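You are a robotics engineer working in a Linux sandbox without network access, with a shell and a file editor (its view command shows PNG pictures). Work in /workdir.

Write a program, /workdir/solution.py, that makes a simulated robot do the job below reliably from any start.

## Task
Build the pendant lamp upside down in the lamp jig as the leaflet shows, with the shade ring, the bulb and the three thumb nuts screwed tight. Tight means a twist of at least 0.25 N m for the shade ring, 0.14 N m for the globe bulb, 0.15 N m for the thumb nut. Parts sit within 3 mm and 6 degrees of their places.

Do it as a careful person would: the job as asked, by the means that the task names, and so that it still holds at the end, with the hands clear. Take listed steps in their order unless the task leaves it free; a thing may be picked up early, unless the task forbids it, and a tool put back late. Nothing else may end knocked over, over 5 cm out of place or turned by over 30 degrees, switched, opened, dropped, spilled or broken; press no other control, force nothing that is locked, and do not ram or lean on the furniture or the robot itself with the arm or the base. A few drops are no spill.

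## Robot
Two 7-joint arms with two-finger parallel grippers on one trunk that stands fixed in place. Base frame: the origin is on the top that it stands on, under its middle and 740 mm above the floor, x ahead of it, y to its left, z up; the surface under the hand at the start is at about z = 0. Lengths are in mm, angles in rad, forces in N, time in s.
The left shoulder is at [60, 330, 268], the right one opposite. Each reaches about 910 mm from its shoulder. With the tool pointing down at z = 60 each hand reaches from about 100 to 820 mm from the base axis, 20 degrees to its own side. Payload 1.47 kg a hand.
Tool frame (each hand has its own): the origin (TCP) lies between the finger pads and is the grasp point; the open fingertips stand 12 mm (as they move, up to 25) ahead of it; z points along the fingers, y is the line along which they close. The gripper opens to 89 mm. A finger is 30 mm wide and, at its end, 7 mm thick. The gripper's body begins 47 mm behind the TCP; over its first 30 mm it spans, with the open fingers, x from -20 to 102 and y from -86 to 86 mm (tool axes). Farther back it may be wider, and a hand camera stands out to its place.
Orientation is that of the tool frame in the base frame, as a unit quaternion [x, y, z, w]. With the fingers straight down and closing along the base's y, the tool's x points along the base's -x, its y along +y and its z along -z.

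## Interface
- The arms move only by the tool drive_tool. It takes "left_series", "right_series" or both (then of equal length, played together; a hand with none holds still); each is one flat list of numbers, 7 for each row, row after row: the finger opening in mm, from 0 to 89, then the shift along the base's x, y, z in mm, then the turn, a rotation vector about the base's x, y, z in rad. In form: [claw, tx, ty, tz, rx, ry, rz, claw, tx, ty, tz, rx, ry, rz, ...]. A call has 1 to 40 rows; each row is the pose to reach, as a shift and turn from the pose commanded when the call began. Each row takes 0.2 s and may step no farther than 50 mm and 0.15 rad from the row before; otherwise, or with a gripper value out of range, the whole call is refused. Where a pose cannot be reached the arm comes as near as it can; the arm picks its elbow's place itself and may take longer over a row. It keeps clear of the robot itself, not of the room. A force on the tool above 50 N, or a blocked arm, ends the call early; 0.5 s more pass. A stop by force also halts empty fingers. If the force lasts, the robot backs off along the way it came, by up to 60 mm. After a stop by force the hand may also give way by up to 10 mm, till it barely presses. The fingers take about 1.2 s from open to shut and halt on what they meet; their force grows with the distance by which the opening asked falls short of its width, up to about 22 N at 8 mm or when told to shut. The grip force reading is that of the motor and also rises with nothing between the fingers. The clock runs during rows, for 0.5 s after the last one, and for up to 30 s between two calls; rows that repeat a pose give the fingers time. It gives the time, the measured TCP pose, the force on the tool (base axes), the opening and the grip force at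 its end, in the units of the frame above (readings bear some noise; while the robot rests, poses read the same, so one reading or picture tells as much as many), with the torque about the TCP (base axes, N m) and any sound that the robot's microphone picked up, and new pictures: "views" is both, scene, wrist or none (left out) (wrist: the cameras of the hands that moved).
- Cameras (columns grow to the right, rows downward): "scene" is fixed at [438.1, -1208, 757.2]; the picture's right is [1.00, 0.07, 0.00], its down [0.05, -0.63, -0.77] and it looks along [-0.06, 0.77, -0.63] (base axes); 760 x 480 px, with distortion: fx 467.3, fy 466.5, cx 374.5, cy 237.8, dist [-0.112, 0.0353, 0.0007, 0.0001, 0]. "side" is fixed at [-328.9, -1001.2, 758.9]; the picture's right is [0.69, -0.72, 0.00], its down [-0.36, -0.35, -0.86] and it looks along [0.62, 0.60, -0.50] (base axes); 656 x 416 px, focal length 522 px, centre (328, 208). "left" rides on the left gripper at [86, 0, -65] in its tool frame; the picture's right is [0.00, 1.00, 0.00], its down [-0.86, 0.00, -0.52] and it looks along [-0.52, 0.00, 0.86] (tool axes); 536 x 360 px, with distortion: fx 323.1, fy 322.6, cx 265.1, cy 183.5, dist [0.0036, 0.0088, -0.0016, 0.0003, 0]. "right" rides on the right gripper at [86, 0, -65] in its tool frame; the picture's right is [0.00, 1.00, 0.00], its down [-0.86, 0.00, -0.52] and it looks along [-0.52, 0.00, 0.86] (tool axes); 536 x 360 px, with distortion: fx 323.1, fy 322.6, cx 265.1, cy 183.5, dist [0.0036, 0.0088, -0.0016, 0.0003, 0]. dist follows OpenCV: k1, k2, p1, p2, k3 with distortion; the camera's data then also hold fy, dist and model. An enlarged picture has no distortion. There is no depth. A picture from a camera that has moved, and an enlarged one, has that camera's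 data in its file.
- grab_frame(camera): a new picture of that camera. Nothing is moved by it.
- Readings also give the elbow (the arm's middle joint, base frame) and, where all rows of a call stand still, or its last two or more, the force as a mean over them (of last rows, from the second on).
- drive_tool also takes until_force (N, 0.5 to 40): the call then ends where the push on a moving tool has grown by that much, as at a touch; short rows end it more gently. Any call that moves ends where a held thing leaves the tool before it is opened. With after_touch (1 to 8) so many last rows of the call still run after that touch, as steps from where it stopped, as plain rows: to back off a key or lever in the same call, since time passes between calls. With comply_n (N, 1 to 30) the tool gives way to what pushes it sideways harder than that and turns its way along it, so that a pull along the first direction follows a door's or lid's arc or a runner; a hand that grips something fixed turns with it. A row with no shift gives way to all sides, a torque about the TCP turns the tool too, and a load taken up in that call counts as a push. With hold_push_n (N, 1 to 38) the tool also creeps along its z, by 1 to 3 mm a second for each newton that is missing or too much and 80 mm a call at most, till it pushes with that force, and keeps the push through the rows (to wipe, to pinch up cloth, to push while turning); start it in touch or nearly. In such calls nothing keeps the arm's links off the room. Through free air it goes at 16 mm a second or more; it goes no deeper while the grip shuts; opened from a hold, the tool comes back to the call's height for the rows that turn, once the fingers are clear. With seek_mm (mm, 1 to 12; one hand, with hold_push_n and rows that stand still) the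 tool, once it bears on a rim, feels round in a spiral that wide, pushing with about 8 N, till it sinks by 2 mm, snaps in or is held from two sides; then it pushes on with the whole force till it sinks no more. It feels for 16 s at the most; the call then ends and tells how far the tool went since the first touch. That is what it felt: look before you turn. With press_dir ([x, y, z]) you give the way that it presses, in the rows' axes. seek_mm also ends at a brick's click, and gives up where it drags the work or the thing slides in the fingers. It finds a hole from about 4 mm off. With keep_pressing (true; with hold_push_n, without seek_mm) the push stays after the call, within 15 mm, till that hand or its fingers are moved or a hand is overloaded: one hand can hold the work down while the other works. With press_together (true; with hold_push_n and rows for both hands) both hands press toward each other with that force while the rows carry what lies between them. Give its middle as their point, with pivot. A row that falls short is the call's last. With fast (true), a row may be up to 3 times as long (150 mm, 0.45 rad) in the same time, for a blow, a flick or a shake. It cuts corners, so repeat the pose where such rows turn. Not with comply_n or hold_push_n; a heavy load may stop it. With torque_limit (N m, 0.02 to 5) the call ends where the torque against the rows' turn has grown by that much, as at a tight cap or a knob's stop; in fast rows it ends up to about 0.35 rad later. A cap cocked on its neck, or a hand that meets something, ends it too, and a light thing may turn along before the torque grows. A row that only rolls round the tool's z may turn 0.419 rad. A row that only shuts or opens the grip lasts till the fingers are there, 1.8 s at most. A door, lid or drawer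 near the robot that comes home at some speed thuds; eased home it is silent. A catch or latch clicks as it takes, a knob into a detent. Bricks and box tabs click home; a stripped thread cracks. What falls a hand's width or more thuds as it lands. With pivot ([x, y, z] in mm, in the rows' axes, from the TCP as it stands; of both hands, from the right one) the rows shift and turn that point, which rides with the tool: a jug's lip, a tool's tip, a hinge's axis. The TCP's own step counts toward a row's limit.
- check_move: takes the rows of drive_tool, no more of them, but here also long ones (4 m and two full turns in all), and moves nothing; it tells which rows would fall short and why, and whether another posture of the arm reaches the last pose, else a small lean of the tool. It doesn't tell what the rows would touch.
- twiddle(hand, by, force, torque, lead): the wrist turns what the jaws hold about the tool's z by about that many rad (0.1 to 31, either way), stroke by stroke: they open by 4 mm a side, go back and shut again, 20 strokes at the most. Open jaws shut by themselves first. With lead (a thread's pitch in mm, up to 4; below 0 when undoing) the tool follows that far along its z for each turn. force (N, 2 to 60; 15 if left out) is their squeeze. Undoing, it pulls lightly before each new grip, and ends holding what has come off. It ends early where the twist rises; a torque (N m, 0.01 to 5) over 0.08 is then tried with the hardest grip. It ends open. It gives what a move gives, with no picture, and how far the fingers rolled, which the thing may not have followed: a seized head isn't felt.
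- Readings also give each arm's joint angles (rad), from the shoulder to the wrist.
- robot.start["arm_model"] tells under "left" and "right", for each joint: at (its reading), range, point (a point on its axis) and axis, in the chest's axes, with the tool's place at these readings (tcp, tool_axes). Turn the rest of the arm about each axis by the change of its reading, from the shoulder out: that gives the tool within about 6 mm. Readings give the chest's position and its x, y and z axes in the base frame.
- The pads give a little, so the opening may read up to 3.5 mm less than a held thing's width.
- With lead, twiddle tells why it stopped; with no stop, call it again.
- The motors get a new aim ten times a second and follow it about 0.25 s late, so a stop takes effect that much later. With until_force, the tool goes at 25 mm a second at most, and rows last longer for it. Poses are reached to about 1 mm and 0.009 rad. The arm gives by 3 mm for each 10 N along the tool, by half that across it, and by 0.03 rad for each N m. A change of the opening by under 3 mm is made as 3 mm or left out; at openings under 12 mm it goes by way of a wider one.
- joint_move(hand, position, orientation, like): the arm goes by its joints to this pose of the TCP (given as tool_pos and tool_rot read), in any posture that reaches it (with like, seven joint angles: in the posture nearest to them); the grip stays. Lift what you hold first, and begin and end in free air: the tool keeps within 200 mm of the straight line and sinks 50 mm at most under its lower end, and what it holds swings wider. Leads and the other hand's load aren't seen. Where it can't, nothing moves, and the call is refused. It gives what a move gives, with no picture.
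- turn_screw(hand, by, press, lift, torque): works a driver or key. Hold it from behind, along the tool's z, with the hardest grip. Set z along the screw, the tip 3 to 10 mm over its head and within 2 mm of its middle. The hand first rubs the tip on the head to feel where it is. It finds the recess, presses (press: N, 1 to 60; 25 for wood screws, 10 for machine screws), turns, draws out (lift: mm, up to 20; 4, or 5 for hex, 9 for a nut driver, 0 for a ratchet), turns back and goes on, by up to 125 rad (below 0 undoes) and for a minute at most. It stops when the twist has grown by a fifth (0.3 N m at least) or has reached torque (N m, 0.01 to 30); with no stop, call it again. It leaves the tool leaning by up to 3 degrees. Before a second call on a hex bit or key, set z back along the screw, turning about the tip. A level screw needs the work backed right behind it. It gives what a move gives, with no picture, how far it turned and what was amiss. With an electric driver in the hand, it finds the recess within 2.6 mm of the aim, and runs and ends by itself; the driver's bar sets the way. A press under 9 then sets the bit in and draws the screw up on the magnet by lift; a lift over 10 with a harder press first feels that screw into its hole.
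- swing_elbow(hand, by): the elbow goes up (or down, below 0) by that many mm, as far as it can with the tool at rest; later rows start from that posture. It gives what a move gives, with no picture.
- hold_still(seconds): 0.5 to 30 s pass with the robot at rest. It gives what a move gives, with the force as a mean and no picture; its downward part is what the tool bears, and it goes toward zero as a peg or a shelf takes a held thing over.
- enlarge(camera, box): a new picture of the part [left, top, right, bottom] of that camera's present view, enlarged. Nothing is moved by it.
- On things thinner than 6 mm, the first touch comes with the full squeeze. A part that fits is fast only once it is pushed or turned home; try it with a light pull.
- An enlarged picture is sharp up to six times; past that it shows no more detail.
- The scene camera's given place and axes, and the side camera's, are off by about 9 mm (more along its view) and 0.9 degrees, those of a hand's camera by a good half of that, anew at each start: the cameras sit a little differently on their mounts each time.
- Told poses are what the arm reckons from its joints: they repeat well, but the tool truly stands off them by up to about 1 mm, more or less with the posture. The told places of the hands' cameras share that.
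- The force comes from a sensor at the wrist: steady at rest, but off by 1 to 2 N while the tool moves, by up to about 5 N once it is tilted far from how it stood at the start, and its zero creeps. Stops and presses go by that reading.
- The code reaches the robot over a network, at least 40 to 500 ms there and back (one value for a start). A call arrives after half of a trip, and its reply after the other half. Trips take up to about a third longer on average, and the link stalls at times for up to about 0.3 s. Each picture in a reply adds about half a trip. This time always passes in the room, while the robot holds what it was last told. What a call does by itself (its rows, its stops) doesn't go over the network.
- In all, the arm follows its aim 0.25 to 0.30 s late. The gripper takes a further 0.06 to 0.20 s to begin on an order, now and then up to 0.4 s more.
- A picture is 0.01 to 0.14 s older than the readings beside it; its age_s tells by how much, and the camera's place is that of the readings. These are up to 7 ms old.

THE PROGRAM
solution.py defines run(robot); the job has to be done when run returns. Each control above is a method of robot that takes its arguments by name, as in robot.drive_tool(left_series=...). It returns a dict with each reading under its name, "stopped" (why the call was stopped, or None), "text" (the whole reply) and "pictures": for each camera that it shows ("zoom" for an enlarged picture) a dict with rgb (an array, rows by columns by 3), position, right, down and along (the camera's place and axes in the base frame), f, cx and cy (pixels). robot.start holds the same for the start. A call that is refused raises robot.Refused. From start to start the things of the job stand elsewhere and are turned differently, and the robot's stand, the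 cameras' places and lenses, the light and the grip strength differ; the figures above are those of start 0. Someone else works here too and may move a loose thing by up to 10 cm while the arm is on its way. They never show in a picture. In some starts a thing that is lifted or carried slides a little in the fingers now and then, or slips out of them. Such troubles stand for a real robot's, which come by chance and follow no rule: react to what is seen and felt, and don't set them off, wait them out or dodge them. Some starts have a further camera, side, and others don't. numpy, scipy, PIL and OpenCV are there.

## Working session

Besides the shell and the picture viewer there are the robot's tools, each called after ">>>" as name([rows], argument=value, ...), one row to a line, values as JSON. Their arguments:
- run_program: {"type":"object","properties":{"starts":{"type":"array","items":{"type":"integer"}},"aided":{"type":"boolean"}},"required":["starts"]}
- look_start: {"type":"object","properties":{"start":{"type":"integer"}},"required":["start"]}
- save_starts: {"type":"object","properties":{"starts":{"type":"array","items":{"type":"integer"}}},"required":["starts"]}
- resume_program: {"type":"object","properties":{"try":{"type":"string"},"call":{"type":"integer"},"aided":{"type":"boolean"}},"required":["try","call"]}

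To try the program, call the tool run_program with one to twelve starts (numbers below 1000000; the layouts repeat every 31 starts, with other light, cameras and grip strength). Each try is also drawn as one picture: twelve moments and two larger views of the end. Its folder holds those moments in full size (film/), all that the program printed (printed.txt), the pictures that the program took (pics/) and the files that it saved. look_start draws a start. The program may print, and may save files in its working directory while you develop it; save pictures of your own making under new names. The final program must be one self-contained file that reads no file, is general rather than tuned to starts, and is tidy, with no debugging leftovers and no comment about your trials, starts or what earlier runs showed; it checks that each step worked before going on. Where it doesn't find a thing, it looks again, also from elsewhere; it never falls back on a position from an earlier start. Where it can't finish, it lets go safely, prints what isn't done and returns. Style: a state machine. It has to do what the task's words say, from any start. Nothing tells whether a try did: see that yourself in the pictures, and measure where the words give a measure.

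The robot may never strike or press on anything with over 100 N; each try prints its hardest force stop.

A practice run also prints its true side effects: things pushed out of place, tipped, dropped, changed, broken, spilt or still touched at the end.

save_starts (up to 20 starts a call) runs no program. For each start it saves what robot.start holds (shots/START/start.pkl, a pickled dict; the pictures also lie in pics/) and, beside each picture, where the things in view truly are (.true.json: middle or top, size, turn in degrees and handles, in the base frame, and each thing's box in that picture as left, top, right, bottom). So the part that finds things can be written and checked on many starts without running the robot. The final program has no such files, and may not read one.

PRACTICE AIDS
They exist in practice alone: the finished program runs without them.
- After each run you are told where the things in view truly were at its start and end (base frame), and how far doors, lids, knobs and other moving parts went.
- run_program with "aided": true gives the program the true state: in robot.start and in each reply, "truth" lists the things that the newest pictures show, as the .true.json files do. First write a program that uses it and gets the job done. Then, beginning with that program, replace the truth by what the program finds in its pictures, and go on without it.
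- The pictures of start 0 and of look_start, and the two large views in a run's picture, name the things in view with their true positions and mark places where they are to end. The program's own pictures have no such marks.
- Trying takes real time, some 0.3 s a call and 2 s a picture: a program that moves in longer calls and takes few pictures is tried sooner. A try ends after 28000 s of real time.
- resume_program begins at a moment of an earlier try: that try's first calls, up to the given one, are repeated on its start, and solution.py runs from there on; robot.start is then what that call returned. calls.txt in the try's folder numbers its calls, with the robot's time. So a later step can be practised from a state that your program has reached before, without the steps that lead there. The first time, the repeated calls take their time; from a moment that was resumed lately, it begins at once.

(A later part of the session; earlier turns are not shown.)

```bash
cd /workdir/dev; cat src/10_geometry.py src/15_shapes.py src/20_picture.py
```

```text
import cv2
import numpy as np
from scipy.spatial.transform import Rotation

cv2.setNumThreads(1)

# ---------------------------------------------------------------------------
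# Geometry (mm, rad)
# ---------------------------------------------------------------------------

X, Y, Z = np.eye(3)
DOWN = np.diag([-1.0, 1.0, -1.0])


def unit(v):
    v = np.asarray(v, float)
    return v / np.maximum(np.linalg.norm(v, axis=-1, keepdims=True), 1e-12)


def turn(vector):
    return Rotation.from_rotvec(vector).as_matrix()


def turn_vector(matrix):
    return Rotation.from_matrix(matrix).as_rotvec()


def swing(a, b):
    """The smallest rotation that takes direction a to direction b."""
    return turn(unit(np.cross(a, b)) * angle_between(a, b))


def angle_between(a, b):
    return float(np.arccos(np.clip(unit(a) @ unit(b), -1, 1)))


def wrap(angle, period=2 * np.pi):
    return (angle + period / 2) % period - period / 2


def heading(angle):
    angle = np.asarray(angle, float)
    return np.stack([np.cos(angle), np.sin(angle), 0 * angle], -1)


def flat_distance(a, b):
    return float(np.hypot(a[0] - b[0], a[1] - b[1]))


class Pose:
    def __init__(self, p=(0, 0, 0), R=np.eye(3)):
        self.p, self.R = np.array(p, float), np.array(R, float)

    def __mul__(self, other):
        return Pose(self.R @ other.p + self.p, self.R @ other.R)

    def __call__(self, points):
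        return np.asarray(points, float) @ self.R.T + self.p

    def inverse(self):
        return Pose(-self.R.T @ self.p, self.R.T)

    def shifted(self, by):
        return Pose(self.p + by, self.R)

    def turned(self, rotation, about=None):
        about = self.p if about is None else about
        return Pose(about + rotation @ (self.p - about), rotation @ self.R)

    @property
    def axis(self):
        return self.R[:, 2]

    @property
    def yaw(self):
        return float(np.arctan2(self.R[1, 0], self.R[0, 0]))

    @property
    def tilt(self):
        return angle_between(self.axis, Z)


def upright(p, yaw=0.0):
    return Pose(p, turn(Z * yaw))


def tool_down(p, yaw):
    return Pose(p, turn(Z * yaw) @ DOWN)


# ---------------------------------------------------------------------------
# Solids: each gives a signed distance and the edges that an eye may see
# ---------------------------------------------------------------------------

class Lathe:
    """A solid of revolution about z; rims are the (r, z) circles that show as edges."""

    def __init__(self, profile, rims=(), walls=(), at=(0, 0, 0), cell=0.25):
        self.profile, self.rims, self.walls = np.array(profile, float), rims, walls
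        self.at, self.cell = np.array(at, float), cell
        self.low = np.array([0.0, self.profile[:, 1].min() - 4])
        self.high = self.profile.max(0) + 4
        mask = np.zeros(np.ceil((self.high - self.low) / cell).astype(int)[::-1] + 1, np.uint8)
        cv2.fillPoly(mask, [np.round((self.profile - self.low) / cell * 16).astype(np.int32)], 1, shift=4)
        outside, inside = (cv2.distanceTransform(m, cv2.DIST_L2, 5) for m in (1 - mask, mask))
        self.grid = (outside - np.maximum(inside - 1, 0)) * cell
        around = heading(np.linspace(0, 2 * np.pi, 8 + int(self.high[0] / 8), endpoint=False))
        corners = cv2.convexHull(self.profile.astype(np.float32))[:, 0]
        self.hull = np.vstack([r * around + z * Z for r, z in corners if r > 0.4 * self.high[0]]) + self.at

    def distance(self, points):
        points = points - self.at
        rz = np.stack([np.hypot(points[..., 0], points[..., 1]), points[..., 2]], -1)
        near = np.clip(rz, self.low, self.high)
        index = np.round((near - self.low) / self.cell).astype(int)
        return self.grid[index[..., 1], index[..., 0]] + np.linalg.norm(rz - near, axis=-1)

    def edges(self, eye):
        eye = eye - self.at
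        points, tangents = [np.zeros((0, 3))], [np.zeros((0, 3))]
        for r, z in self.rims:
            a = np.linspace(0, 2 * np.pi, int(np.clip(3 * r, 20, 120)), endpoint=False)
            points.append(r * heading(a) + z * Z)
            tangents.append(heading(a + np.pi / 2))
        reach, bearing = np.hypot(eye[0], eye[1]), np.arctan2(eye[1], eye[0])
        for (r0, z0), (r1, z1) in self.walls:
            dr, dz = r1 - r0, z1 - z0
            cosine = (r0 + dr * (eye[2] - z0) / dz) / max(reach, 1e-6)
            if abs(cosine) < 1:
                count = max(1, int(np.hypot(dr, dz) / 2.5))
                t = (np.arange(count)[:, None] + 0.5) / count
                for out in heading(bearing + np.arccos(cosine) * np.array([1, -1])):
                    points.append((r0 + t * dr) * out + (z0 + t * dz) * Z)
                    tangents.append(np.tile(unit(dr * out + dz * Z), (count, 1)))
        return np.vstack(points) + self.at, np.vstack(tangents)


class Ball:
    def __init__(self, at, radius):
        self.at, self.radius = np.array(at, float), radius
        self.hull = self.at + radius * np.vstack([np.eye(3), -np.eye(3)])

    def distance(self, points):
        return np.linalg.norm(points - self.at, axis=-1) - self.radius

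    def edges(self, eye):
        sight, sine = unit(eye - self.at), self.radius / np.linalg.norm(eye - self.at)
        ring = heading(np.linspace(0, 2 * np.pi, 60, endpoint=False)) @ swing(Z, sight).T
        return self.at + self.radius * (sine * sight + np.sqrt(1 - sine ** 2) * ring), np.cross(sight, ring)


class Slab:
    """A box; shows is 'all', 'top' (the edges of its upper face) or None."""

    def __init__(self, low, high, shows=None, pose=Pose(), solid=True):
        self.low, self.high = np.minimum(low, high).astype(float), np.maximum(low, high).astype(float)
        self.shows, self.pose, self.solid = shows, pose, solid
        self.hull = pose(self.low + (self.high - self.low) * np.array(list(np.ndindex(2, 2, 2))))

    def distance(self, points):
        d = np.abs(self.pose.inverse()(points) - (self.low + self.high) / 2) - (self.high - self.low) / 2
        return np.linalg.norm(np.maximum(d, 0), axis=-1) + np.minimum(d.max(-1), 0) + (0 if self.solid else 1e3)

    def edges(self, eye):
        points, tangents = [np.zeros((0, 3))], [np.zeros((0, 3))]
        size = self.high - self.low
        for axis in range(3) if self.shows else ():
            count = int(np.clip(size[axis] / 2, 2, 30))
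            for corner in np.ndindex(2, 2, 2):
                if not corner[axis] and (self.shows == 'all' or corner[2]):
                    steps = np.outer((np.arange(count) + 0.75) / (count + 0.5), np.eye(3)[axis])
                    points.append(self.low + size * (corner + steps))
                    tangents.append(np.tile(np.eye(3)[axis], (count, 1)))
        return self.pose(np.vstack(points)), np.vstack(tangents) @ self.pose.R.T


class Shape:
    def __init__(self, *solids):
        self.solids = solids
        self.hull = np.vstack([solid.hull for solid in solids])
        self.extent = np.linalg.norm(self.hull, axis=1).max()

    def distance(self, points):
        return np.min([solid.distance(points) for solid in self.solids], 0)

    def edges(self, eye):
        points, tangents = zip(*(solid.edges(eye) for solid in self.solids))
        return np.vstack(points), np.vstack(tangents)


# ---------------------------------------------------------------------------
# The things on the bench; each frame sits at the middle of the underside
# ---------------------------------------------------------------------------

def tube(inner, outer, height, rims, walls=True):
    profile = [(inner, 0), (outer, 0), (outer, height), (inner, height)]
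    return Shape(Lathe(profile, rims, [((outer, 1), (outer, height - 1))] if walls else ()))


JIG_TOP, TAB, SOCKET_TOP = 45.0, 26.0, 102.0
SHADE_RIM, STUD_CIRCLE, STUD_TOP = 80.0, 109.0, 94.0
GLOBE, GLOBE_RADIUS = 61.0, 23.0
THIRDS = np.radians([0, 120, 240])
LEAFLET_LEAN = turn(Y * np.radians(35))

SHAPES = {
    'jig': Shape(Slab((-45, -40, 0), (45, 40, JIG_TOP), 'top'), Slab((-60, -11, 0), (60, 11, 6)),
                 Slab((-13.8, -3.7, 20), (13.8, 3.7, JIG_TOP), 'top', solid=False)),
    'block': Shape(Slab((-75, -35, 0), (75, 35, 38), 'top')),
    'rest': Shape(Slab((-37.5, -37.5, 0), (37.5, 37.5, 8))),
    'leaflet': Shape(Slab((0, -212, 0), (5, 212, 322), pose=Pose(R=LEAFLET_LEAN)), Slab((0, -212, 0), (200, 212, 5))),
    'socket': Shape(Lathe([(0, TAB), (24, TAB), (24, 30), (19, 30), (19, SOCKET_TOP), (13.5, SOCKET_TOP), (13.5, 75), (0, 75)],
                          [(18.9, 101), (24, 30), (24, TAB)], [((19, 32), (19, 100))]),
                    Slab((-13, -3, 0), (13, 3, TAB))),
    'sleeve': tube(19.6, 27, 32, [(19.6, 31), (27, 31)]),
    'collar': tube(19.6, 29, 12, [(19.6, 11), (29, 11)]),
    'washer': tube(19.6, 28, 4, [(19.6, 4), (28, 4)], walls=False),
    'ring': tube(19.4, 28, 14, [(19.4, 13), (28, 13)]),
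    'nut': tube(3.3, 11, 16, [(3.3, 15), (11, 15)]),
    'bulb': Shape(Ball((0, 0, GLOBE), GLOBE_RADIUS), Lathe([(0, 0), (13, 0), (13, 22), (21, 50), (0, 50)])),
    'shade': Shape(Lathe([(19.7, 0), (50, 0), (85, 35), (100, 77), (120, 77), (120, 80), (98, 80), (83, 37), (49, 3), (19.7, 3)],
                         [(98, 80), (120, 80), (19.7, 2)], cell=0.5)),
    'guard': Shape(Lathe([(0, 50), (60, 38), (95, 0), (118, 0), (118, 4), (98, 12), (62, 44), (12, 55), (12, 70), (0, 70)], cell=0.5)),
}


class Thing:
    def __init__(self, kind, pose):
        self.kind, self.pose, self.shape = kind, pose, SHAPES[kind]

    def distance(self, points):
        return self.shape.distance(self.pose.inverse()(points))


# ---------------------------------------------------------------------------
# Pictures and the fitting of edges
# ---------------------------------------------------------------------------

PITCH = np.radians(31.15)
NOMINAL_MOUNT = Pose((86.25, 0, -64.6), [[0, -np.cos(PITCH), -np.sin(PITCH)], [1, 0, 0],
                                         [0, -np.sin(PITCH), np.cos(PITCH)]])


class Picture:
    """A picture with its camera; one from a hand also knows the tool's pose and opening."""

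    def __init__(self, data, tool_place=None, mount=None, opening=None):
        self.rgb = np.asarray(data['rgb'])[..., :3]
        self.focal = np.array([data['f'], data.get('fy', data['f'])], float)
        self.centre = np.array([data['cx'], data['cy']], float)
        self.lens = np.array(data.get('dist', np.zeros(5)), float)
        self.size = np.array(self.rgb.shape[1::-1])
        axes = turn(turn_vector(np.column_stack([data['right'], data['down'], data['along']])))
        self.camera, self.tool, self.opening = Pose(data['position'], axes), None, opening
        if mount is not None:
            self.tool = Pose(tool_place, axes @ NOMINAL_MOUNT.R.T)
            self.camera = self.tool * mount

    def project(self, points):
        v = (np.asarray(points, float) - self.camera.p) @ self.camera.R
        depth = np.maximum(v[..., 2], 1e-3)
        x, y = np.clip(v[..., 0] / depth, -1.5, 1.5), np.clip(v[..., 1] / depth, -1.5, 1.5)
        k1, k2, p1, p2, k3 = self.lens
        r2 = x * x + y * y
        scale = 1 + r2 * (k1 + r2 * (k2 + r2 * k3))
        return np.stack([x * scale + 2 * p1 * x * y + p2 * (r2 + 2 * x * x),
                         y * scale + 2 * p2 * x * y + p1 * (r2 + 2 * y * y)], -1) * self.focal + self.centre

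    def on_level(self, uv, height):
        """Where the rays through these pixels meet the plane z = height."""
        matrix = np.array([[self.focal[0], 0, self.centre[0]], [0, self.focal[1], self.centre[1]], [0, 0, 1]])
        xy = cv2.undistortPoints(np.array(uv, float).reshape(-1, 1, 2), matrix, self.lens)[:, 0]
        rays = np.column_stack([xy, np.ones(len(xy))]) @ self.camera.R.T
        return self.camera.p + rays * ((height - self.camera.p[2]) / np.minimum(rays[:, 2:], -0.05))

    def contains(self, uv, border=2):
        return np.all((uv >= border) & (uv <= self.size - 1 - border), -1)


def sample(image, uv):
    uv = np.asarray(uv, np.float32)
    return cv2.remap(image, uv[..., 0], uv[..., 1], cv2.INTER_LINEAR, borderMode=cv2.BORDER_REPLICATE)
```

```bash
cd /workdir/dev; cat src/40_chain.py src/50_arm.py
```

```text
# ---------------------------------------------------------------------------
# Kinematics and the bulk of an arm
# ---------------------------------------------------------------------------

WIDE = 88.8


def tip_reach(opening):
    """How far the fingertips stand ahead of the TCP; the fingers ride on 55 mm links."""
    return 11.0 + np.sqrt(55.0 ** 2 - (35.5 - (WIDE - opening) / 2) ** 2) - 42.0


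def finger_solids(opening):
    half, tip = opening / 2, tip_reach(opening)
    return [Slab((-15.5, side * half, tip - back), (15.5, side * (half + thick), tip - front))
            for side in (1, -1) for thick, front, back in ((7.3, 0, 16), (13, 16, 40), (30, 40, 75))]


def hand_balls(opening):
    """Balls (x, y, z, radius) in the tool frame that fill the fingers, the body and the camera."""
    half, tip = opening / 2, tip_reach(opening)
    balls = [(x, side * (half + out), tip - back, radius) for side in (1, -1)
             for out, back, radius, span in ((3.6, 3.6, 3.7, 12.5), (3.6, 10, 3.7, 12.5), (6, 20, 6.5, 9.5),
                                             (6, 32, 7, 9), (11, 46, 10, 8), (26, 61, 13, 6))
             for x in np.linspace(-span, span, 5 if radius < 5 else 3)]
    balls += [(0, y, -68, 21) for y in (-30, 0, 30)] + [(0, y, -95, 30) for y in (-28, 28)]
    balls += [(0, 0, -125, 43), (0, 0, -165, 46), (55, 0, -105, 14), (72, 0, -88, 14)]
    balls += [(90, y, -70, 17) for y in (-12, 12)]
    return np.array(balls, float)


class Chain:
    """Kinematics of one arm; every method takes a batch of joint vectors."""

    def __init__(self, model, chest):
        self.limits = np.array(model['range'])
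        self.zero = np.array(model['at'])
        self.axes = unit(np.array(model['axis']) @ chest.R.T)
        self.points = chest(model['point'])
        self.tcp = chest(model['tcp'])
        self.tool = turn(turn_vector(chest.R @ np.array(model['tool_axes']).T))
        self.crosses = [np.cross(axis, np.eye(3)).T for axis in self.axes]
        self.shoulder = self.points[1]

    def forward(self, q):
        """Tool places, tool axes, joint places and joint axes."""
        q = np.atleast_2d(q) - self.zero
        R, shift = np.tile(np.eye(3), (len(q), 1, 1)), np.zeros((len(q), 3))
        points, axes = [], []
        for i, cross in enumerate(self.crosses):
            points.append(R @ self.points[i] + shift)
            axes.append(R @ self.axes[i])
            angle = q[:, i, None, None]
            R = R @ (np.eye(3) + np.sin(angle) * cross + (1 - np.cos(angle)) * (cross @ cross))
            shift = points[-1] - R @ self.points[i]
        return R @ self.tcp + shift, R @ self.tool, np.stack(points, 1), np.stack(axes, 1)

    def solve(self, q, p, R, free, roll=True, rounds=30):
        """Least joint motion toward the poses; gives the joints and which of them arrived."""
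        q = np.array(q, float)
        for _ in range(rounds):
            place, frame, points, axes = self.forward(q)
            if roll:
                spin, spins = turn_vector(R @ frame.transpose(0, 2, 1)), axes
            else:
                along = frame[:, :, 2]
                spin = np.cross(along, R[..., 2])
                spins = axes - along[:, None] * (axes * along[:, None]).sum(-1, keepdims=True)
            error = np.hstack([p - place, 300 * spin])
            miss = np.linalg.norm(error, axis=1)
            if miss.max() < 0.05:
                break
            J = np.concatenate([np.cross(axes, place[:, None] - points), 300 * spins], 2)[:, free]
            normal = J @ J.transpose(0, 2, 1) + 40 * np.eye(len(free))
            step = np.linalg.solve(normal, J @ error[..., None])[..., 0]
            q[:, free] += step / np.maximum(1, np.abs(step).max(1, keepdims=True) / 0.5)
        return q, (miss < 0.5) & ((frame[:, :, 2] * R[..., 2]).sum(-1) > 0)

    def postures(self, p, R):
        """Postures over a range of elbow swings that point the tool as asked, its roll aside."""
        sense = self.axes[0, 2]
        bearing = np.arctan2(p[1] - self.shoulder[1], p[0] - self.shoulder[0])
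        bends = (0.0,) if R[2, 2] < -0.95 else (0.0, 1.3, -1.3)
        seeds = [(sense * bearing - 0.8 * swivel, -0.2, swivel, 2.0, bend, 1.3, 0.0)
                 for swivel in np.linspace(-1.25, 1.25, 11) for bend in bends]
        q, arrived = self.solve(seeds, p, R, [0, 1, 3, 4, 5], roll=False)
        q[:, [0, 4]] = wrap(q[:, [0, 4]])
        q = q[arrived & (self.slack(q)[:, :6].min(1) > 0.06)]
        return q[np.unique(np.round(q, 1), axis=0, return_index=True)[1]]

    def rolled(self, q, R):
        """The same postures with the last joint set so that the tool has the axes R."""
        _, frame, _, axes = self.forward(q)
        q = q.copy()
        sine = (np.cross(frame[:, :, 0], R[:, 0]) * axes[:, 6]).sum(1)
        q[:, 6] = wrap(q[:, 6] + np.arctan2(sine, frame[:, :, 0] @ R[:, 0]))
        return q

    def slack(self, q):
        return np.minimum(q - self.limits[:, 0], self.limits[:, 1] - q)

    def link_balls(self, q):
        """Centres (posture, ball, 3) and radii of balls that fill the links."""
        place, frame, points, axes = self.forward(q)
        shoulder, elbow, wrist = points[:, 1], points[:, 3], points[:, 4]
        forearm = axes[:, 4] * np.sign(((wrist - elbow) * axes[:, 4]).sum(1, keepdims=True))
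        centres = [shoulder + (points[:, 2] - shoulder) * t for t in (0.35, 0.7)] + [elbow]
        centres += [wrist - forearm * back for back in (320, 240, 160, 80, 0)]
        centres += [place - frame[:, :, 2] * back for back in (247, 200)]
        return np.stack(centres, 1), np.array([75, 70, 85, 70, 55, 55, 60, 70, 62, 50], float)


# ---------------------------------------------------------------------------
# One arm: readings, straight moves, planned travel
# ---------------------------------------------------------------------------

class Trouble(Exception):
    """A step did not work as planned; the bench has to be looked at again."""


class Slipped(Trouble):
    """What the hand held has left it."""


def log(*words):
    print(*words)


class Bench:
    """What is known of the room and of the things in it."""

    def __init__(self):
        self.things = []
        self.left_wall, self.front_wall = 520.0, 700.0

    def all(self, kind):
        return [thing for thing in self.things if thing.kind == kind]

    def one(self, kind):
        return next(iter(self.all(kind)), None)

    def distance(self, points, ignore=()):
        """Distance to the nearest thing."""
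        distance = np.full(points.shape[:-1], 200.0)
        for thing in self.things:
            near = np.linalg.norm(points - thing.pose.p, axis=-1) < thing.shape.extent + 120
            if thing not in ignore and near.any():
                distance[near] = np.minimum(distance[near], thing.distance(points[near]))
        return distance

    def wall_distance(self, points):
        return np.minimum(self.left_wall - points[..., 1], self.front_wall - points[..., 0])


def mast_distance(points):
    foot = np.hypot(np.maximum(np.hypot(points[..., 0], points[..., 1]) - 65, 0), np.maximum(points[..., 2] - 140, 0))
    return np.minimum(foot, np.hypot(points[..., 0] + 20, points[..., 1]) - 35)


def column_distance(points, shoulder):
    return np.hypot(np.hypot(points[..., 0] - shoulder[0], points[..., 1] - shoulder[1]),
                    np.maximum(points[..., 2] - shoulder[2], 0)) - np.where(points[..., 2] > 160, 105, 70)


class Arm:
    def __init__(self, link, side, bench):
        self.link, self.side, self.bench = link, side, bench
        start = link.reading
        chest = Pose(start['chest position'], np.array(start['chest axes']).T)
        self.chain = Chain(start['arm_model'][side], chest)
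        self.other = None
        self.mount = NOMINAL_MOUNT
        self.opening = min(89.0, self.gap)
        self.load = self.grasp = None
        self.parked = False

    def read(self, name):
        return np.array(self.link.reading[f'{self.side}_{name}'], float)

    pose = property(lambda self: Pose(self.read('tool_pos'), Rotation.from_quat(self.read('tool_rot')).as_matrix()))
    joints = property(lambda self: self.read('joint angles'))
    gap = property(lambda self: float(self.read('finger_gap')))
    force = property(lambda self: self.read('force'))
    moment = property(lambda self: self.read('moment'))

    # -- pictures

    def look(self, box=None):
        if box is None:
            data = self.link.call('grab_frame', camera=self.side)['pictures'][self.side]
        else:
            data = self.link.call('enlarge', camera=self.side, box=[int(v) for v in box])['pictures']['zoom']
        return Picture(data, self.pose.p, self.mount, self.gap)

    # -- straight moves

    def play(self, rows, **options):
        """Plays rows of (opening, shift, turn vector); gives why the call was stopped, if it was."""
        series = [float(v) for opening, shift, spin in rows for v in (opening, *shift, *spin)]
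        self.parked = False
        return self.link.call('drive_tool', **{self.side + '_series': series}, **options)['stopped']

    def shift(self, by, spin=(0, 0, 0), step=45.0, opening=None, rest=0, **options):
        self.opening = self.opening if opening is None else float(np.clip(opening, 0, 89))
        by, spin = np.array(by, float), np.array(spin, float)
        count = int(max(1, np.ceil(np.linalg.norm(by) / step), np.ceil(np.linalg.norm(spin) / 0.14)))
        calls = -(-count // (40 - rest))
        count = -(-count // calls)
        for _ in range(calls):
            shares = np.minimum(np.arange(1, count + rest + 1), count) / count / calls
            stopped = self.play([(self.opening, by * share, spin * share) for share in shares], **options)
            if stopped:
                return stopped
        return None

    def drive(self, goal, **options):
        now = self.pose
        return self.shift(goal.p - now.p, turn_vector(goal.R @ now.R.T), **options)

    def set_opening(self, opening):
        self.shift((0, 0, 0), opening=opening, rest=1)
        return self.gap

    # -- clearance

    def hand_balls(self, opening=None):
        balls = hand_balls(self.gap if opening is None else opening)
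        if self.load is not None:
            balls = np.vstack([balls, np.column_stack([self.grasp(self.load.shape.hull), np.zeros(len(self.load.shape.hull))])])
        return balls

    def bulk(self, q, balls):
        """Centres and radii of the balls of the links, and of the hand, in these postures."""
        place, frame, _, _ = self.chain.forward(q)
        return self.chain.link_balls(q), (balls[:, :3] @ frame.transpose(0, 2, 1) + place[:, None], balls[:, 3])

    def room(self, q, balls=None, ignore=(), mind_other=True):
        """Least clearances in these postures: of the hand from things, and of all else from all else."""
        (links, link_radii), (hand, hand_radii) = self.bulk(q, self.hand_balls() if balls is None else balls)
        ignore = (*ignore, self.load)
        from_things = (self.bench.distance(hand, ignore) - hand_radii).min(1)
        big = hand_radii > 8
        centres, radii = np.hstack([links, hand[:, big]]), np.append(link_radii, hand_radii[big])
        free = np.minimum(self.bench.wall_distance(centres), mast_distance(centres))
        free = np.minimum(free, column_distance(centres, self.other.chain.shoulder))
        free[:, 7:] = np.minimum(free[:, 7:], column_distance(centres[:, 7:], self.chain.shoulder))
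        free[:, :10] = np.minimum(free[:, :10], np.minimum(self.bench.distance(links, ignore), links[..., 2]))
        if mind_other:
            (far_links, far_link_radii), (far_hand, far_radii) = self.other.bulk(self.other.joints, self.other.hand_balls())
            far = np.vstack([far_links[0], far_hand[0][far_radii > 8]])
            apart = np.linalg.norm(centres[:, :, None] - far, axis=-1) - np.append(far_link_radii, far_radii[far_radii > 8])
            free = np.minimum(free, apart.min(2))
        return from_things, (free - radii).min(1)

    # -- planned travel

    def follow(self, q, goal):
        """The joints that a straight move from q to the goal would end in, or None."""
        place, frame, _, _ = self.chain.forward(q)
        spin = turn_vector(goal.R @ frame[0].T)
        count = int(max(1, np.linalg.norm(goal.p - place[0]) / 50, np.linalg.norm(spin) / 0.2))
        q = np.atleast_2d(q)
        for share in np.arange(1, count + 1) / count:
            q, arrived = self.chain.solve(q, place[0] + (goal.p - place[0]) * share, turn(spin * share) @ frame[0],
                                          list(range(7)), rounds=8)
            if not arrived[0] or self.chain.slack(q).min() < -0.02 or q[0, 3] < 0.42:
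                return None
        return q[0]

    def options(self, goals, costs=None, balls=None, ignore=(), mind_other=False):
        """(cost, goal, joints) for the goals in reach, best first; the goals differ only in their roll."""
        base = self.chain.postures(goals[0].p, goals[0].R)
        if not len(base):
            return []
        q = np.vstack([self.chain.rolled(base, goal.R) for goal in goals])
        index = np.repeat(np.arange(len(goals)), len(base))
        _, free = self.room(q, balls, ignore, mind_other)
        slack = self.chain.slack(q)
        cost = (0.5 * q[:, 2] ** 2 + 0.04 * np.abs(q - self.joints).sum(1) + np.maximum(0, 50 - free) / 20
                + 6 * np.maximum(0, 0.45 - slack[:, 6]) + 6 * np.maximum(0, 0.25 - slack[:, :6].min(1))
                + 3 * np.maximum(0, 0.9 - q[:, 3]) + (0 if costs is None else np.asarray(costs)[index]))
        usable = (free > 0) & (slack.min(1) > 0.05) & (q[:, 3] > 0.45) & np.isfinite(cost)
        return [(cost[k], goals[index[k]], q[k]) for k in np.argsort(cost) if usable[k]]

    def swing_is_clear(self, start, end, ignore=()):
        shares = np.linspace(0, 1, int(4 + np.abs(end - start).max() / 0.1))[:, None]
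        from_things, free = self.room(start + (end - start) * shares, ignore=ignore)
        lowest = self.bulk(start + (end - start) * shares, self.hand_balls())[1][0][..., 2].min()
        return min(from_things.min(), lowest) > 15 and free.min() > min(10, free[0] - 3, free[-1] - 3)

    def route(self, goal, q):
        """The lowest way to the goal: straight up, over by the joints, straight down."""
        now = self.pose
        for by_way_of in (None, self.home()):
            for height in np.arange(min(now.p[2], goal.p[2]), 420, 30):
                up, over = (pose.shifted(Z * max(0, height - pose.p[2])) for pose in (now, goal))
                stops = [self.follow(self.joints, up), self.follow(q, over)]
                if stops[0] is None or stops[1] is None:
                    break
                stops[1:1] = [] if by_way_of is None else [by_way_of]
                if all(self.swing_is_clear(a, b) for a, b in zip(stops, stops[1:])):
                    return up, stops[1:], over
        return None

    def home(self):
        bearing = -0.35 * np.sign(self.chain.shoulder[1])
        place = self.chain.shoulder * (1, 1, 0) + 400 * heading(bearing) + 370 * Z
        q = self.chain.postures(place, DOWN)
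        return q[np.abs(q[:, 2]).argmin()]

    def travel(self, goal, q):
        """Brings the tool to the goal, in the posture q; False if there is no clear way."""
        route = self.route(goal, q)
        if route is None:
            return False
        up, stops, over = route
        if up.p[2] > self.pose.p[2] + 2:
            self.expect(self.drive(up))
        for stop in stops:
            place, frame, _, _ = self.chain.forward(stop)
            pose = over if stop is stops[-1] else Pose(place[0], frame[0])
            try:
                self.parked = False
                self.expect(self.link.call(
                    'joint_move', hand=self.side, position=pose.p.tolist(), like=stop.tolist(),
                    orientation=Rotation.from_matrix(pose.R).as_quat().tolist())['stopped'])
            except self.link.Refused as refusal:
                log('refused', refusal)
                return False
        if over.p[2] > goal.p[2] + 2:
            self.expect(self.drive(goal))
        return np.linalg.norm(self.pose.p - goal.p) < 6

    def expect(self, stopped):
        """Raises unless a free move ran to its end."""
        if stopped:
            raise Trouble(stopped)

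    def go(self, goals, costs=None, then=(), **kw):
        """Travels to the best of the goals from which the shifts in 'then' can be driven too."""
        tried = 0
        for _, goal, q in self.options(goals, costs, **kw)[:40]:
            if all(self.follow(q, goal.shifted(by)) is not None for by in then):
                if self.travel(goal, q):
                    return goal
                tried += 1
                if tried > 5:
                    break
        raise Trouble(f'the {self.side} hand finds no way to {goals[0].p.round()}')

    def park(self):
        if not self.parked:
            outward = np.sign(self.chain.shoulder[1])
            place = self.chain.shoulder * (1, 1, 0) + 430 * heading(0.1 if outward > 0 else -1.0) + 370 * Z
            self.go([tool_down(place, yaw) for yaw in YAWS])
            self.parked = True


YAWS = np.radians(np.arange(0, 360, 15))


class Link:
    """The robot, with its newest readings."""

    def __init__(self, robot):
        self.robot, self.Refused = robot, robot.Refused
        self.reading = dict(robot.start)

    def call(self, control, **arguments):
        reply = getattr(self.robot, control)(**arguments)
        if 'time' in reply and 'left_tool_pos' in reply:
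            self.reading = reply
        return reply
```

```bash
cd /workdir/dev; cat rig.py mk.sh e4.py dl.py; ls ../runs/008_start0; cat ../runs/008_start0/log.txt
```

```text
# ---- development rig
import pickle
from PIL import Image
np.set_printoptions(precision=2, suppress=True, linewidth=200)
LOGF = open('log.txt', 'w')
def log(*w):
    print(*w, file=LOGF, flush=True)
_call = Link.call
def _logged(self, control, **a):
    r = _call(self, control, **a)
    self.n = getattr(self, 'n', 0) + 1
    if 'left_tool_pos' in r:
        hs = [a['hand']] if 'hand' in a else [h for h in ('left', 'right') if h + '_series' in a] or ['left', 'right']
        extra = ' / '.join(l for l in r['text'].split('\n') if not l.startswith(('left_', 'right_', 'chest', 'time', 'stops so far', 'hardest')) and 'joints allow' not in l)
        for h in hs:
            log(f"  #{self.n} {r['time']} {control[:5]} {h[0]} p{r[h+'_tool_pos']} F{r[h+'_force']} M{r[h+'_moment']} g{r[h+'_finger_gap']}/{r[h+'_gripper_force']}".replace(', ', ','), {k: v for k, v in a.items() if not k.endswith('series') and k not in ('hand', 'position', 'orientation', 'like')} or '', extra)
    return r
Link.call = _logged
NAMES = {'lamp socket': 'socket', 'neck sleeve': 'sleeve', 'brass collar': 'collar', 'dome shade': 'shade', 'heat washer': 'washer', 'wire guard': 'guard', 'shade ring': 'ring', 'globe bulb': 'bulb', 'thumb nut': 'nut', 'socket block': 'block', 'washer rest': 'rest', 'lamp leaflet': 'leaflet'}
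def true_thing(t):
    k = NAMES[t['name']]; c = np.array(t['centre']); yaw = np.radians(t['yaw'])
    if k == 'leaflet':
        return Thing(k, upright(c * (1, 1, 0) - 96.5 * heading(yaw + np.pi / 2), yaw + np.pi / 2))
    return Thing(k, upright(c - Z * t['size'][2] / 2, yaw))
def setup(robot, truth=None):
    link = Link(robot); bench = Bench()
    if 'arm_model' not in link.reading: link.reading['arm_model'] = ARM_MODEL
    L, R = Arm(link, 'left', bench), Arm(link, 'right', bench); L.other, R.other = R, L
    bench.things = [true_thing(t) for t in (truth or robot.start['truth'])]
    bench.front_wall = bench.one('leaflet').pose.p[0] + 205
    bench.left_wall = max(520, bench.one('shade').pose.p[1] + 200)
    return link, bench, L, R
def true_now(link, *kinds):
    r = link.call('grab_frame', camera='scene')
    for t in r['truth']:
        if NAMES.get(t['name']) in kinds: log('   TRUE', t['name'], t['centre'], 'yaw', t['yaw'], 'tilt', t['tilt'])
SAVED = {}
def keep(name, pic):
    SAVED[name] = dict(pic.__dict__, camera=(pic.camera.p, pic.camera.R), tool=pic.tool and (pic.tool.p, pic.tool.R))
    Image.fromarray(pic.rgb).save(name + '.png'); pickle.dump(SAVED, open('saved.pkl', 'wb'))
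def zoom_on(arm, point, size):
    cam = arm.pose * arm.mount; v = cam.inverse()(point)
    u, w = 265.1 + 323.1 * v[0] / v[2], 183.5 + 323.1 * v[1] / v[2]
    hh = np.clip(size * 323 / v[2] / 2, 30, 180); hw = hh * 536 / 360
    u = np.clip(u, hw, 536 - hw); w = np.clip(w, hh, 360 - hh)
    return arm.look([u - hw, w - hh, u + hw, w + hh])
def mount_of(c): return Pose(NOMINAL_MOUNT.p + c[:3], turn(np.array(c[3:6]) / 1000) @ NOMINAL_MOUNT.R)
CAL0 = {'left': [1.563, -1.376, -2.663, -4.465, 5.147, -1.43], 'right': [2.917, 1.294, -11.692, -4.087, -4.354, 1.089]}
#!/bin/bash
# mk.sh experiment.py : library + rig + experiment -> solution.py
cd /workdir/dev; cat $(ls src/*.py | grep -v '/9') rig.py $1 > ../solution.py; python3 -m py_compile ../solution.py
def run(robot):
    link,bench,L,R=setup(robot)
    for a in(L,R): a.mount=mount_of(CAL0[a.side])
    bench.things.append(Thing('jig',upright((405,-130,0),np.pi/2)))
    L.park()
    def pick(a,t,tipz,w,yaws=YAWS,at=None):
        c=t.pose.p if at is None else np.array(at)
        p=np.r_[c[:2],tipz+tip_reach(w)]
        goal=a.go([tool_down(p+Z*110,y) for y in yaws],then=[-Z*110])
        keep(t.kind+'_hover',a.look())
        a.drive(goal.shifted(-Z*110),opening=w+20)
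        a.set_opening(w-9); a.load=t; a.grasp=a.pose.inverse()*t.pose
        a.shift(Z*80,rest=3); keep(t.kind+'_held',a.look())
    s=bench.one('socket'); pick(R,s,80,38,[s.pose.yaw+np.pi/2,s.pose.yaw-np.pi/2])
    R.go([tool_down((330,-230,330),np.pi/2+np.pi)])
    # left looks sideways at it
    view=Pose((330,40,300),turn(X*-1.0)@tool_down((0,0,0),-np.pi/2).R)
    L.go([view])
    keep('side_full',L.look())
    keep('sock1',zoom_on(L,R.pose.p+(0,0,-45),130))
    keep('grip1',zoom_on(L,R.pose.p+(0,0,70),200))
    R.drive(tool_down(R.pose.p,np.pi))
    keep('sock2',zoom_on(L,R.pose.p+(0,0,-45),130))
    keep('grip2',zoom_on(L,R.pose.p+(0,0,70),200))
    L.park()
    # socket into the jig
    true_now(link,'socket')
    g=R.grasp; opts=[upright((405,-130,JIG_TOP+8),y)*g.inverse() for y in(np.pi/2,-np.pi/2)]
    goal=R.go(opts,then=[-Z*40]); R.drive(goal)
    keep('sock_over',R.look()); true_now(link,'socket')
    R.shift(-Z*42,step=5,until_force=5)
    true_now(link,'socket')
    R.set_opening(60); R.load=None; R.shift(Z*100)
    keep('sock_in',R.look()); true_now(link,'socket')
import pickle,time,json,glob,sys,os
from PIL import Image
for _f in sorted(glob.glob('/workdir/dev/src/*.py')): exec(compile(open(_f).read(),_f,'exec'))
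np.set_printoptions(precision=2,suppress=True,linewidth=200)
def mount_of(c): return Pose(NOMINAL_MOUNT.p+c[:3],turn(c[3:6])@NOMINAL_MOUNT.R)
CAL=pickle.load(open('/workdir/dev/cal007.pkl','rb'))
def loadpic(png,mount=None):
    d=json.load(open(png[:-4]+'.json')); d['rgb']=np.array(Image.open(png).convert('RGB'))
    if mount is None: return Picture(d)
    told=Picture(d).camera
    return Picture(d,(told*NOMINAL_MOUNT.inverse()).p,mount,88.8)
def ortho(pic,c,half,cell):
    g=np.arange(-half,half+1e-6,cell); P=np.stack(np.broadcast_arrays(c[0]-g[:,None],c[1]-g[None,:],c[2]),-1)
    return sample(pic.rgb,pic.project(P))
def sheet(ims,cols,out='/workdir/pics/m.png'):
    h=max(i.shape[0] for i in ims);w=max(i.shape[1] for i in ims)
    W=np.zeros((h*((len(ims)+cols-1)//cols),w*min(cols,len(ims)),3),np.uint8)
    for k,i in enumerate(ims):
        if i.ndim==2: i=np.dstack([i]*3)
        W[k//cols*h:k//cols*h+i.shape[0],k%cols*w:k%cols*w+i.shape[1]]=np.clip(i,0,255)
    Image.fromarray(W).save(out)
def truth(s):
    th={}
    for f in glob.glob(f'/workdir/shots/{s}/pics/*.true.json'):
        for t in json.load(open(f))['things']: th[t['name'],tuple(t['centre'])]=t
    return list(th.values())
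calls.txt
film
film.png
grip1.png
grip2.png
log.txt
pics
printed.txt
saved.pkl
side_full.png
sock1.png
sock2.png
sock_in.png
sock_over.png
socket_held.png
socket_hover.png
solution.py
  #1 2.3 joint l p[488.4,372.1,370.2] F[0.0,0.0,0.0] M[-0.01,-0.01,0.0] g88.8/0.0  
  #2 4.0 joint r p[386.8,-407.4,212.8] F[0.0,-0.5,-0.4] M[0.06,0.01,0.0] g88.8/0.0  
  #4 5.4 drive r p[387.1,-407.0,103.5] F[0.2,0.0,0.0] M[-0.01,0.02,0.0] g58.1/0.0  
  #5 7.0 drive r p[386.9,-406.7,103.0] F[0.2,-0.2,-0.2] M[0.03,0.05,0.0] g38.1/18.9  
  #6 8.6 drive r p[387.1,-406.6,183.5] F[-0.1,-0.3,-1.7] M[0.05,-0.02,0.0] g38.1/18.7  
  #8 13.3 joint r p[329.9,-230.3,330.2] F[0.1,-0.6,-1.8] M[0.09,0.02,-0.01] g38.1/19.2  
  #9 19.2 joint l p[330.2,39.7,300.2] F[0.0,0.4,-0.1] M[-0.05,-0.01,0.01] g88.8/0.1  
  #13 22.9 drive r p[330.0,-230.1,330.4] F[-0.1,-0.7,-1.7] M[0.1,-0.01,-0.01] g38.1/18.9  
  #16 25.7 joint l p[487.8,373.7,370.2] F[0.2,0.0,-0.2] M[0.01,0.03,0.01] g88.8/0.0  
   TRUE lamp socket [330.0, -230.0, 278.0] yaw 90.0 tilt 0
  #18 27.3 joint r p[404.8,-130.7,185.4] F[-0.3,-0.4,-1.6] M[0.05,-0.03,-0.01] g38.1/18.9  
  #19 28.1 drive r p[404.7,-130.2,156.7] F[0.5,-0.7,-1.3] M[0.1,0.07,0.0] g38.1/19.0  
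  #20 28.9 drive r p[404.6,-130.2,155.9] F[0.3,-0.6,-1.7] M[0.09,0.05,-0.01] g38.1/19.4  
   TRUE lamp socket [404.0, -130.0, 104.0] yaw 90.0 tilt 0
  #23 31.8 drive r p[405.5,-129.4,117.9] F[0.1,0.1,-0.2] M[0.02,-0.01,0.0] g38.1/18.6 {'until_force': 5} stopped in row 9 (right hand): the force on the tool changed by as much as was asked; the commanded pose now lies on the row's line, as far along as the tool got
   TRUE lamp socket [405.0, -130.0, 66.0] yaw 90.0 tilt 0
  #25 33.5 drive r p[405.6,-129.4,117.9] F[0.0,-0.4,-0.2] M[0.06,0.01,0.0] g59.6/0.1  
  #26 34.7 drive r p[404.5,-129.9,217.9] F[-0.3,-0.5,-0.4] M[0.08,-0.04,-0.01] g59.6/0.1  
   TRUE lamp socket [405.0, -130.0, 66.0] yaw 90.0 tilt 0
```

```bash
cd /workdir; cat mont.py; R=runs/008_start0; python3 mont.py 3 0 1 $R/socket_hover.png $R/socket_held.png $R/side_full.png $R/sock1.png $R/sock2.png $R/grip1.png $R/grip2.png $R/sock_over.png $R/sock_in.png; python3 -c "
from PIL import Image
import glob
for f in glob.glob('runs/008_start0/*.png'): print(f, Image.open(f).size)"
```

```text
import sys
from PIL import Image,ImageDraw
import os
def mont(files,out,cols=3,rot=0,scale=1.0):
    ims=[Image.open(f).convert('RGB').rotate(rot) for f in files]
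    if scale!=1: ims=[i.resize((int(i.width*scale),int(i.height*scale)),Image.LANCZOS) for i in ims]
    w=max(i.width for i in ims);h=max(i.height for i in ims)
    W=Image.new('RGB',(w*min(cols,len(ims)),h*((len(ims)+cols-1)//cols)))
    for k,(i,f) in enumerate(zip(ims,files)):
        ImageDraw.Draw(i).text((3,3),'/'.join(f.split('/')[-3:]) if 'pics' in f else os.path.basename(f),fill=(0,255,0))
        W.paste(i,((k%cols)*w,(k//cols)*h))
    W.save(out)
if __name__=='__main__':
    a=sys.argv[1:]
    mont(a[3:],'/workdir/pics/m.png',int(a[0]),int(a[1]),float(a[2]))
runs/008_start0/sock_over.png (536, 360)
runs/008_start0/side_full.png (536, 360)
runs/008_start0/grip2.png (536, 357)
runs/008_start0/grip1.png (536, 357)
runs/008_start0/sock_in.png (536, 360)
runs/008_start0/socket_held.png (536, 360)
runs/008_start0/sock1.png (536, 357)
runs/008_start0/sock2.png (536, 357)
runs/008_start0/socket_hover.png (536, 360)
runs/008_start0/film.png (1280, 1000)
```

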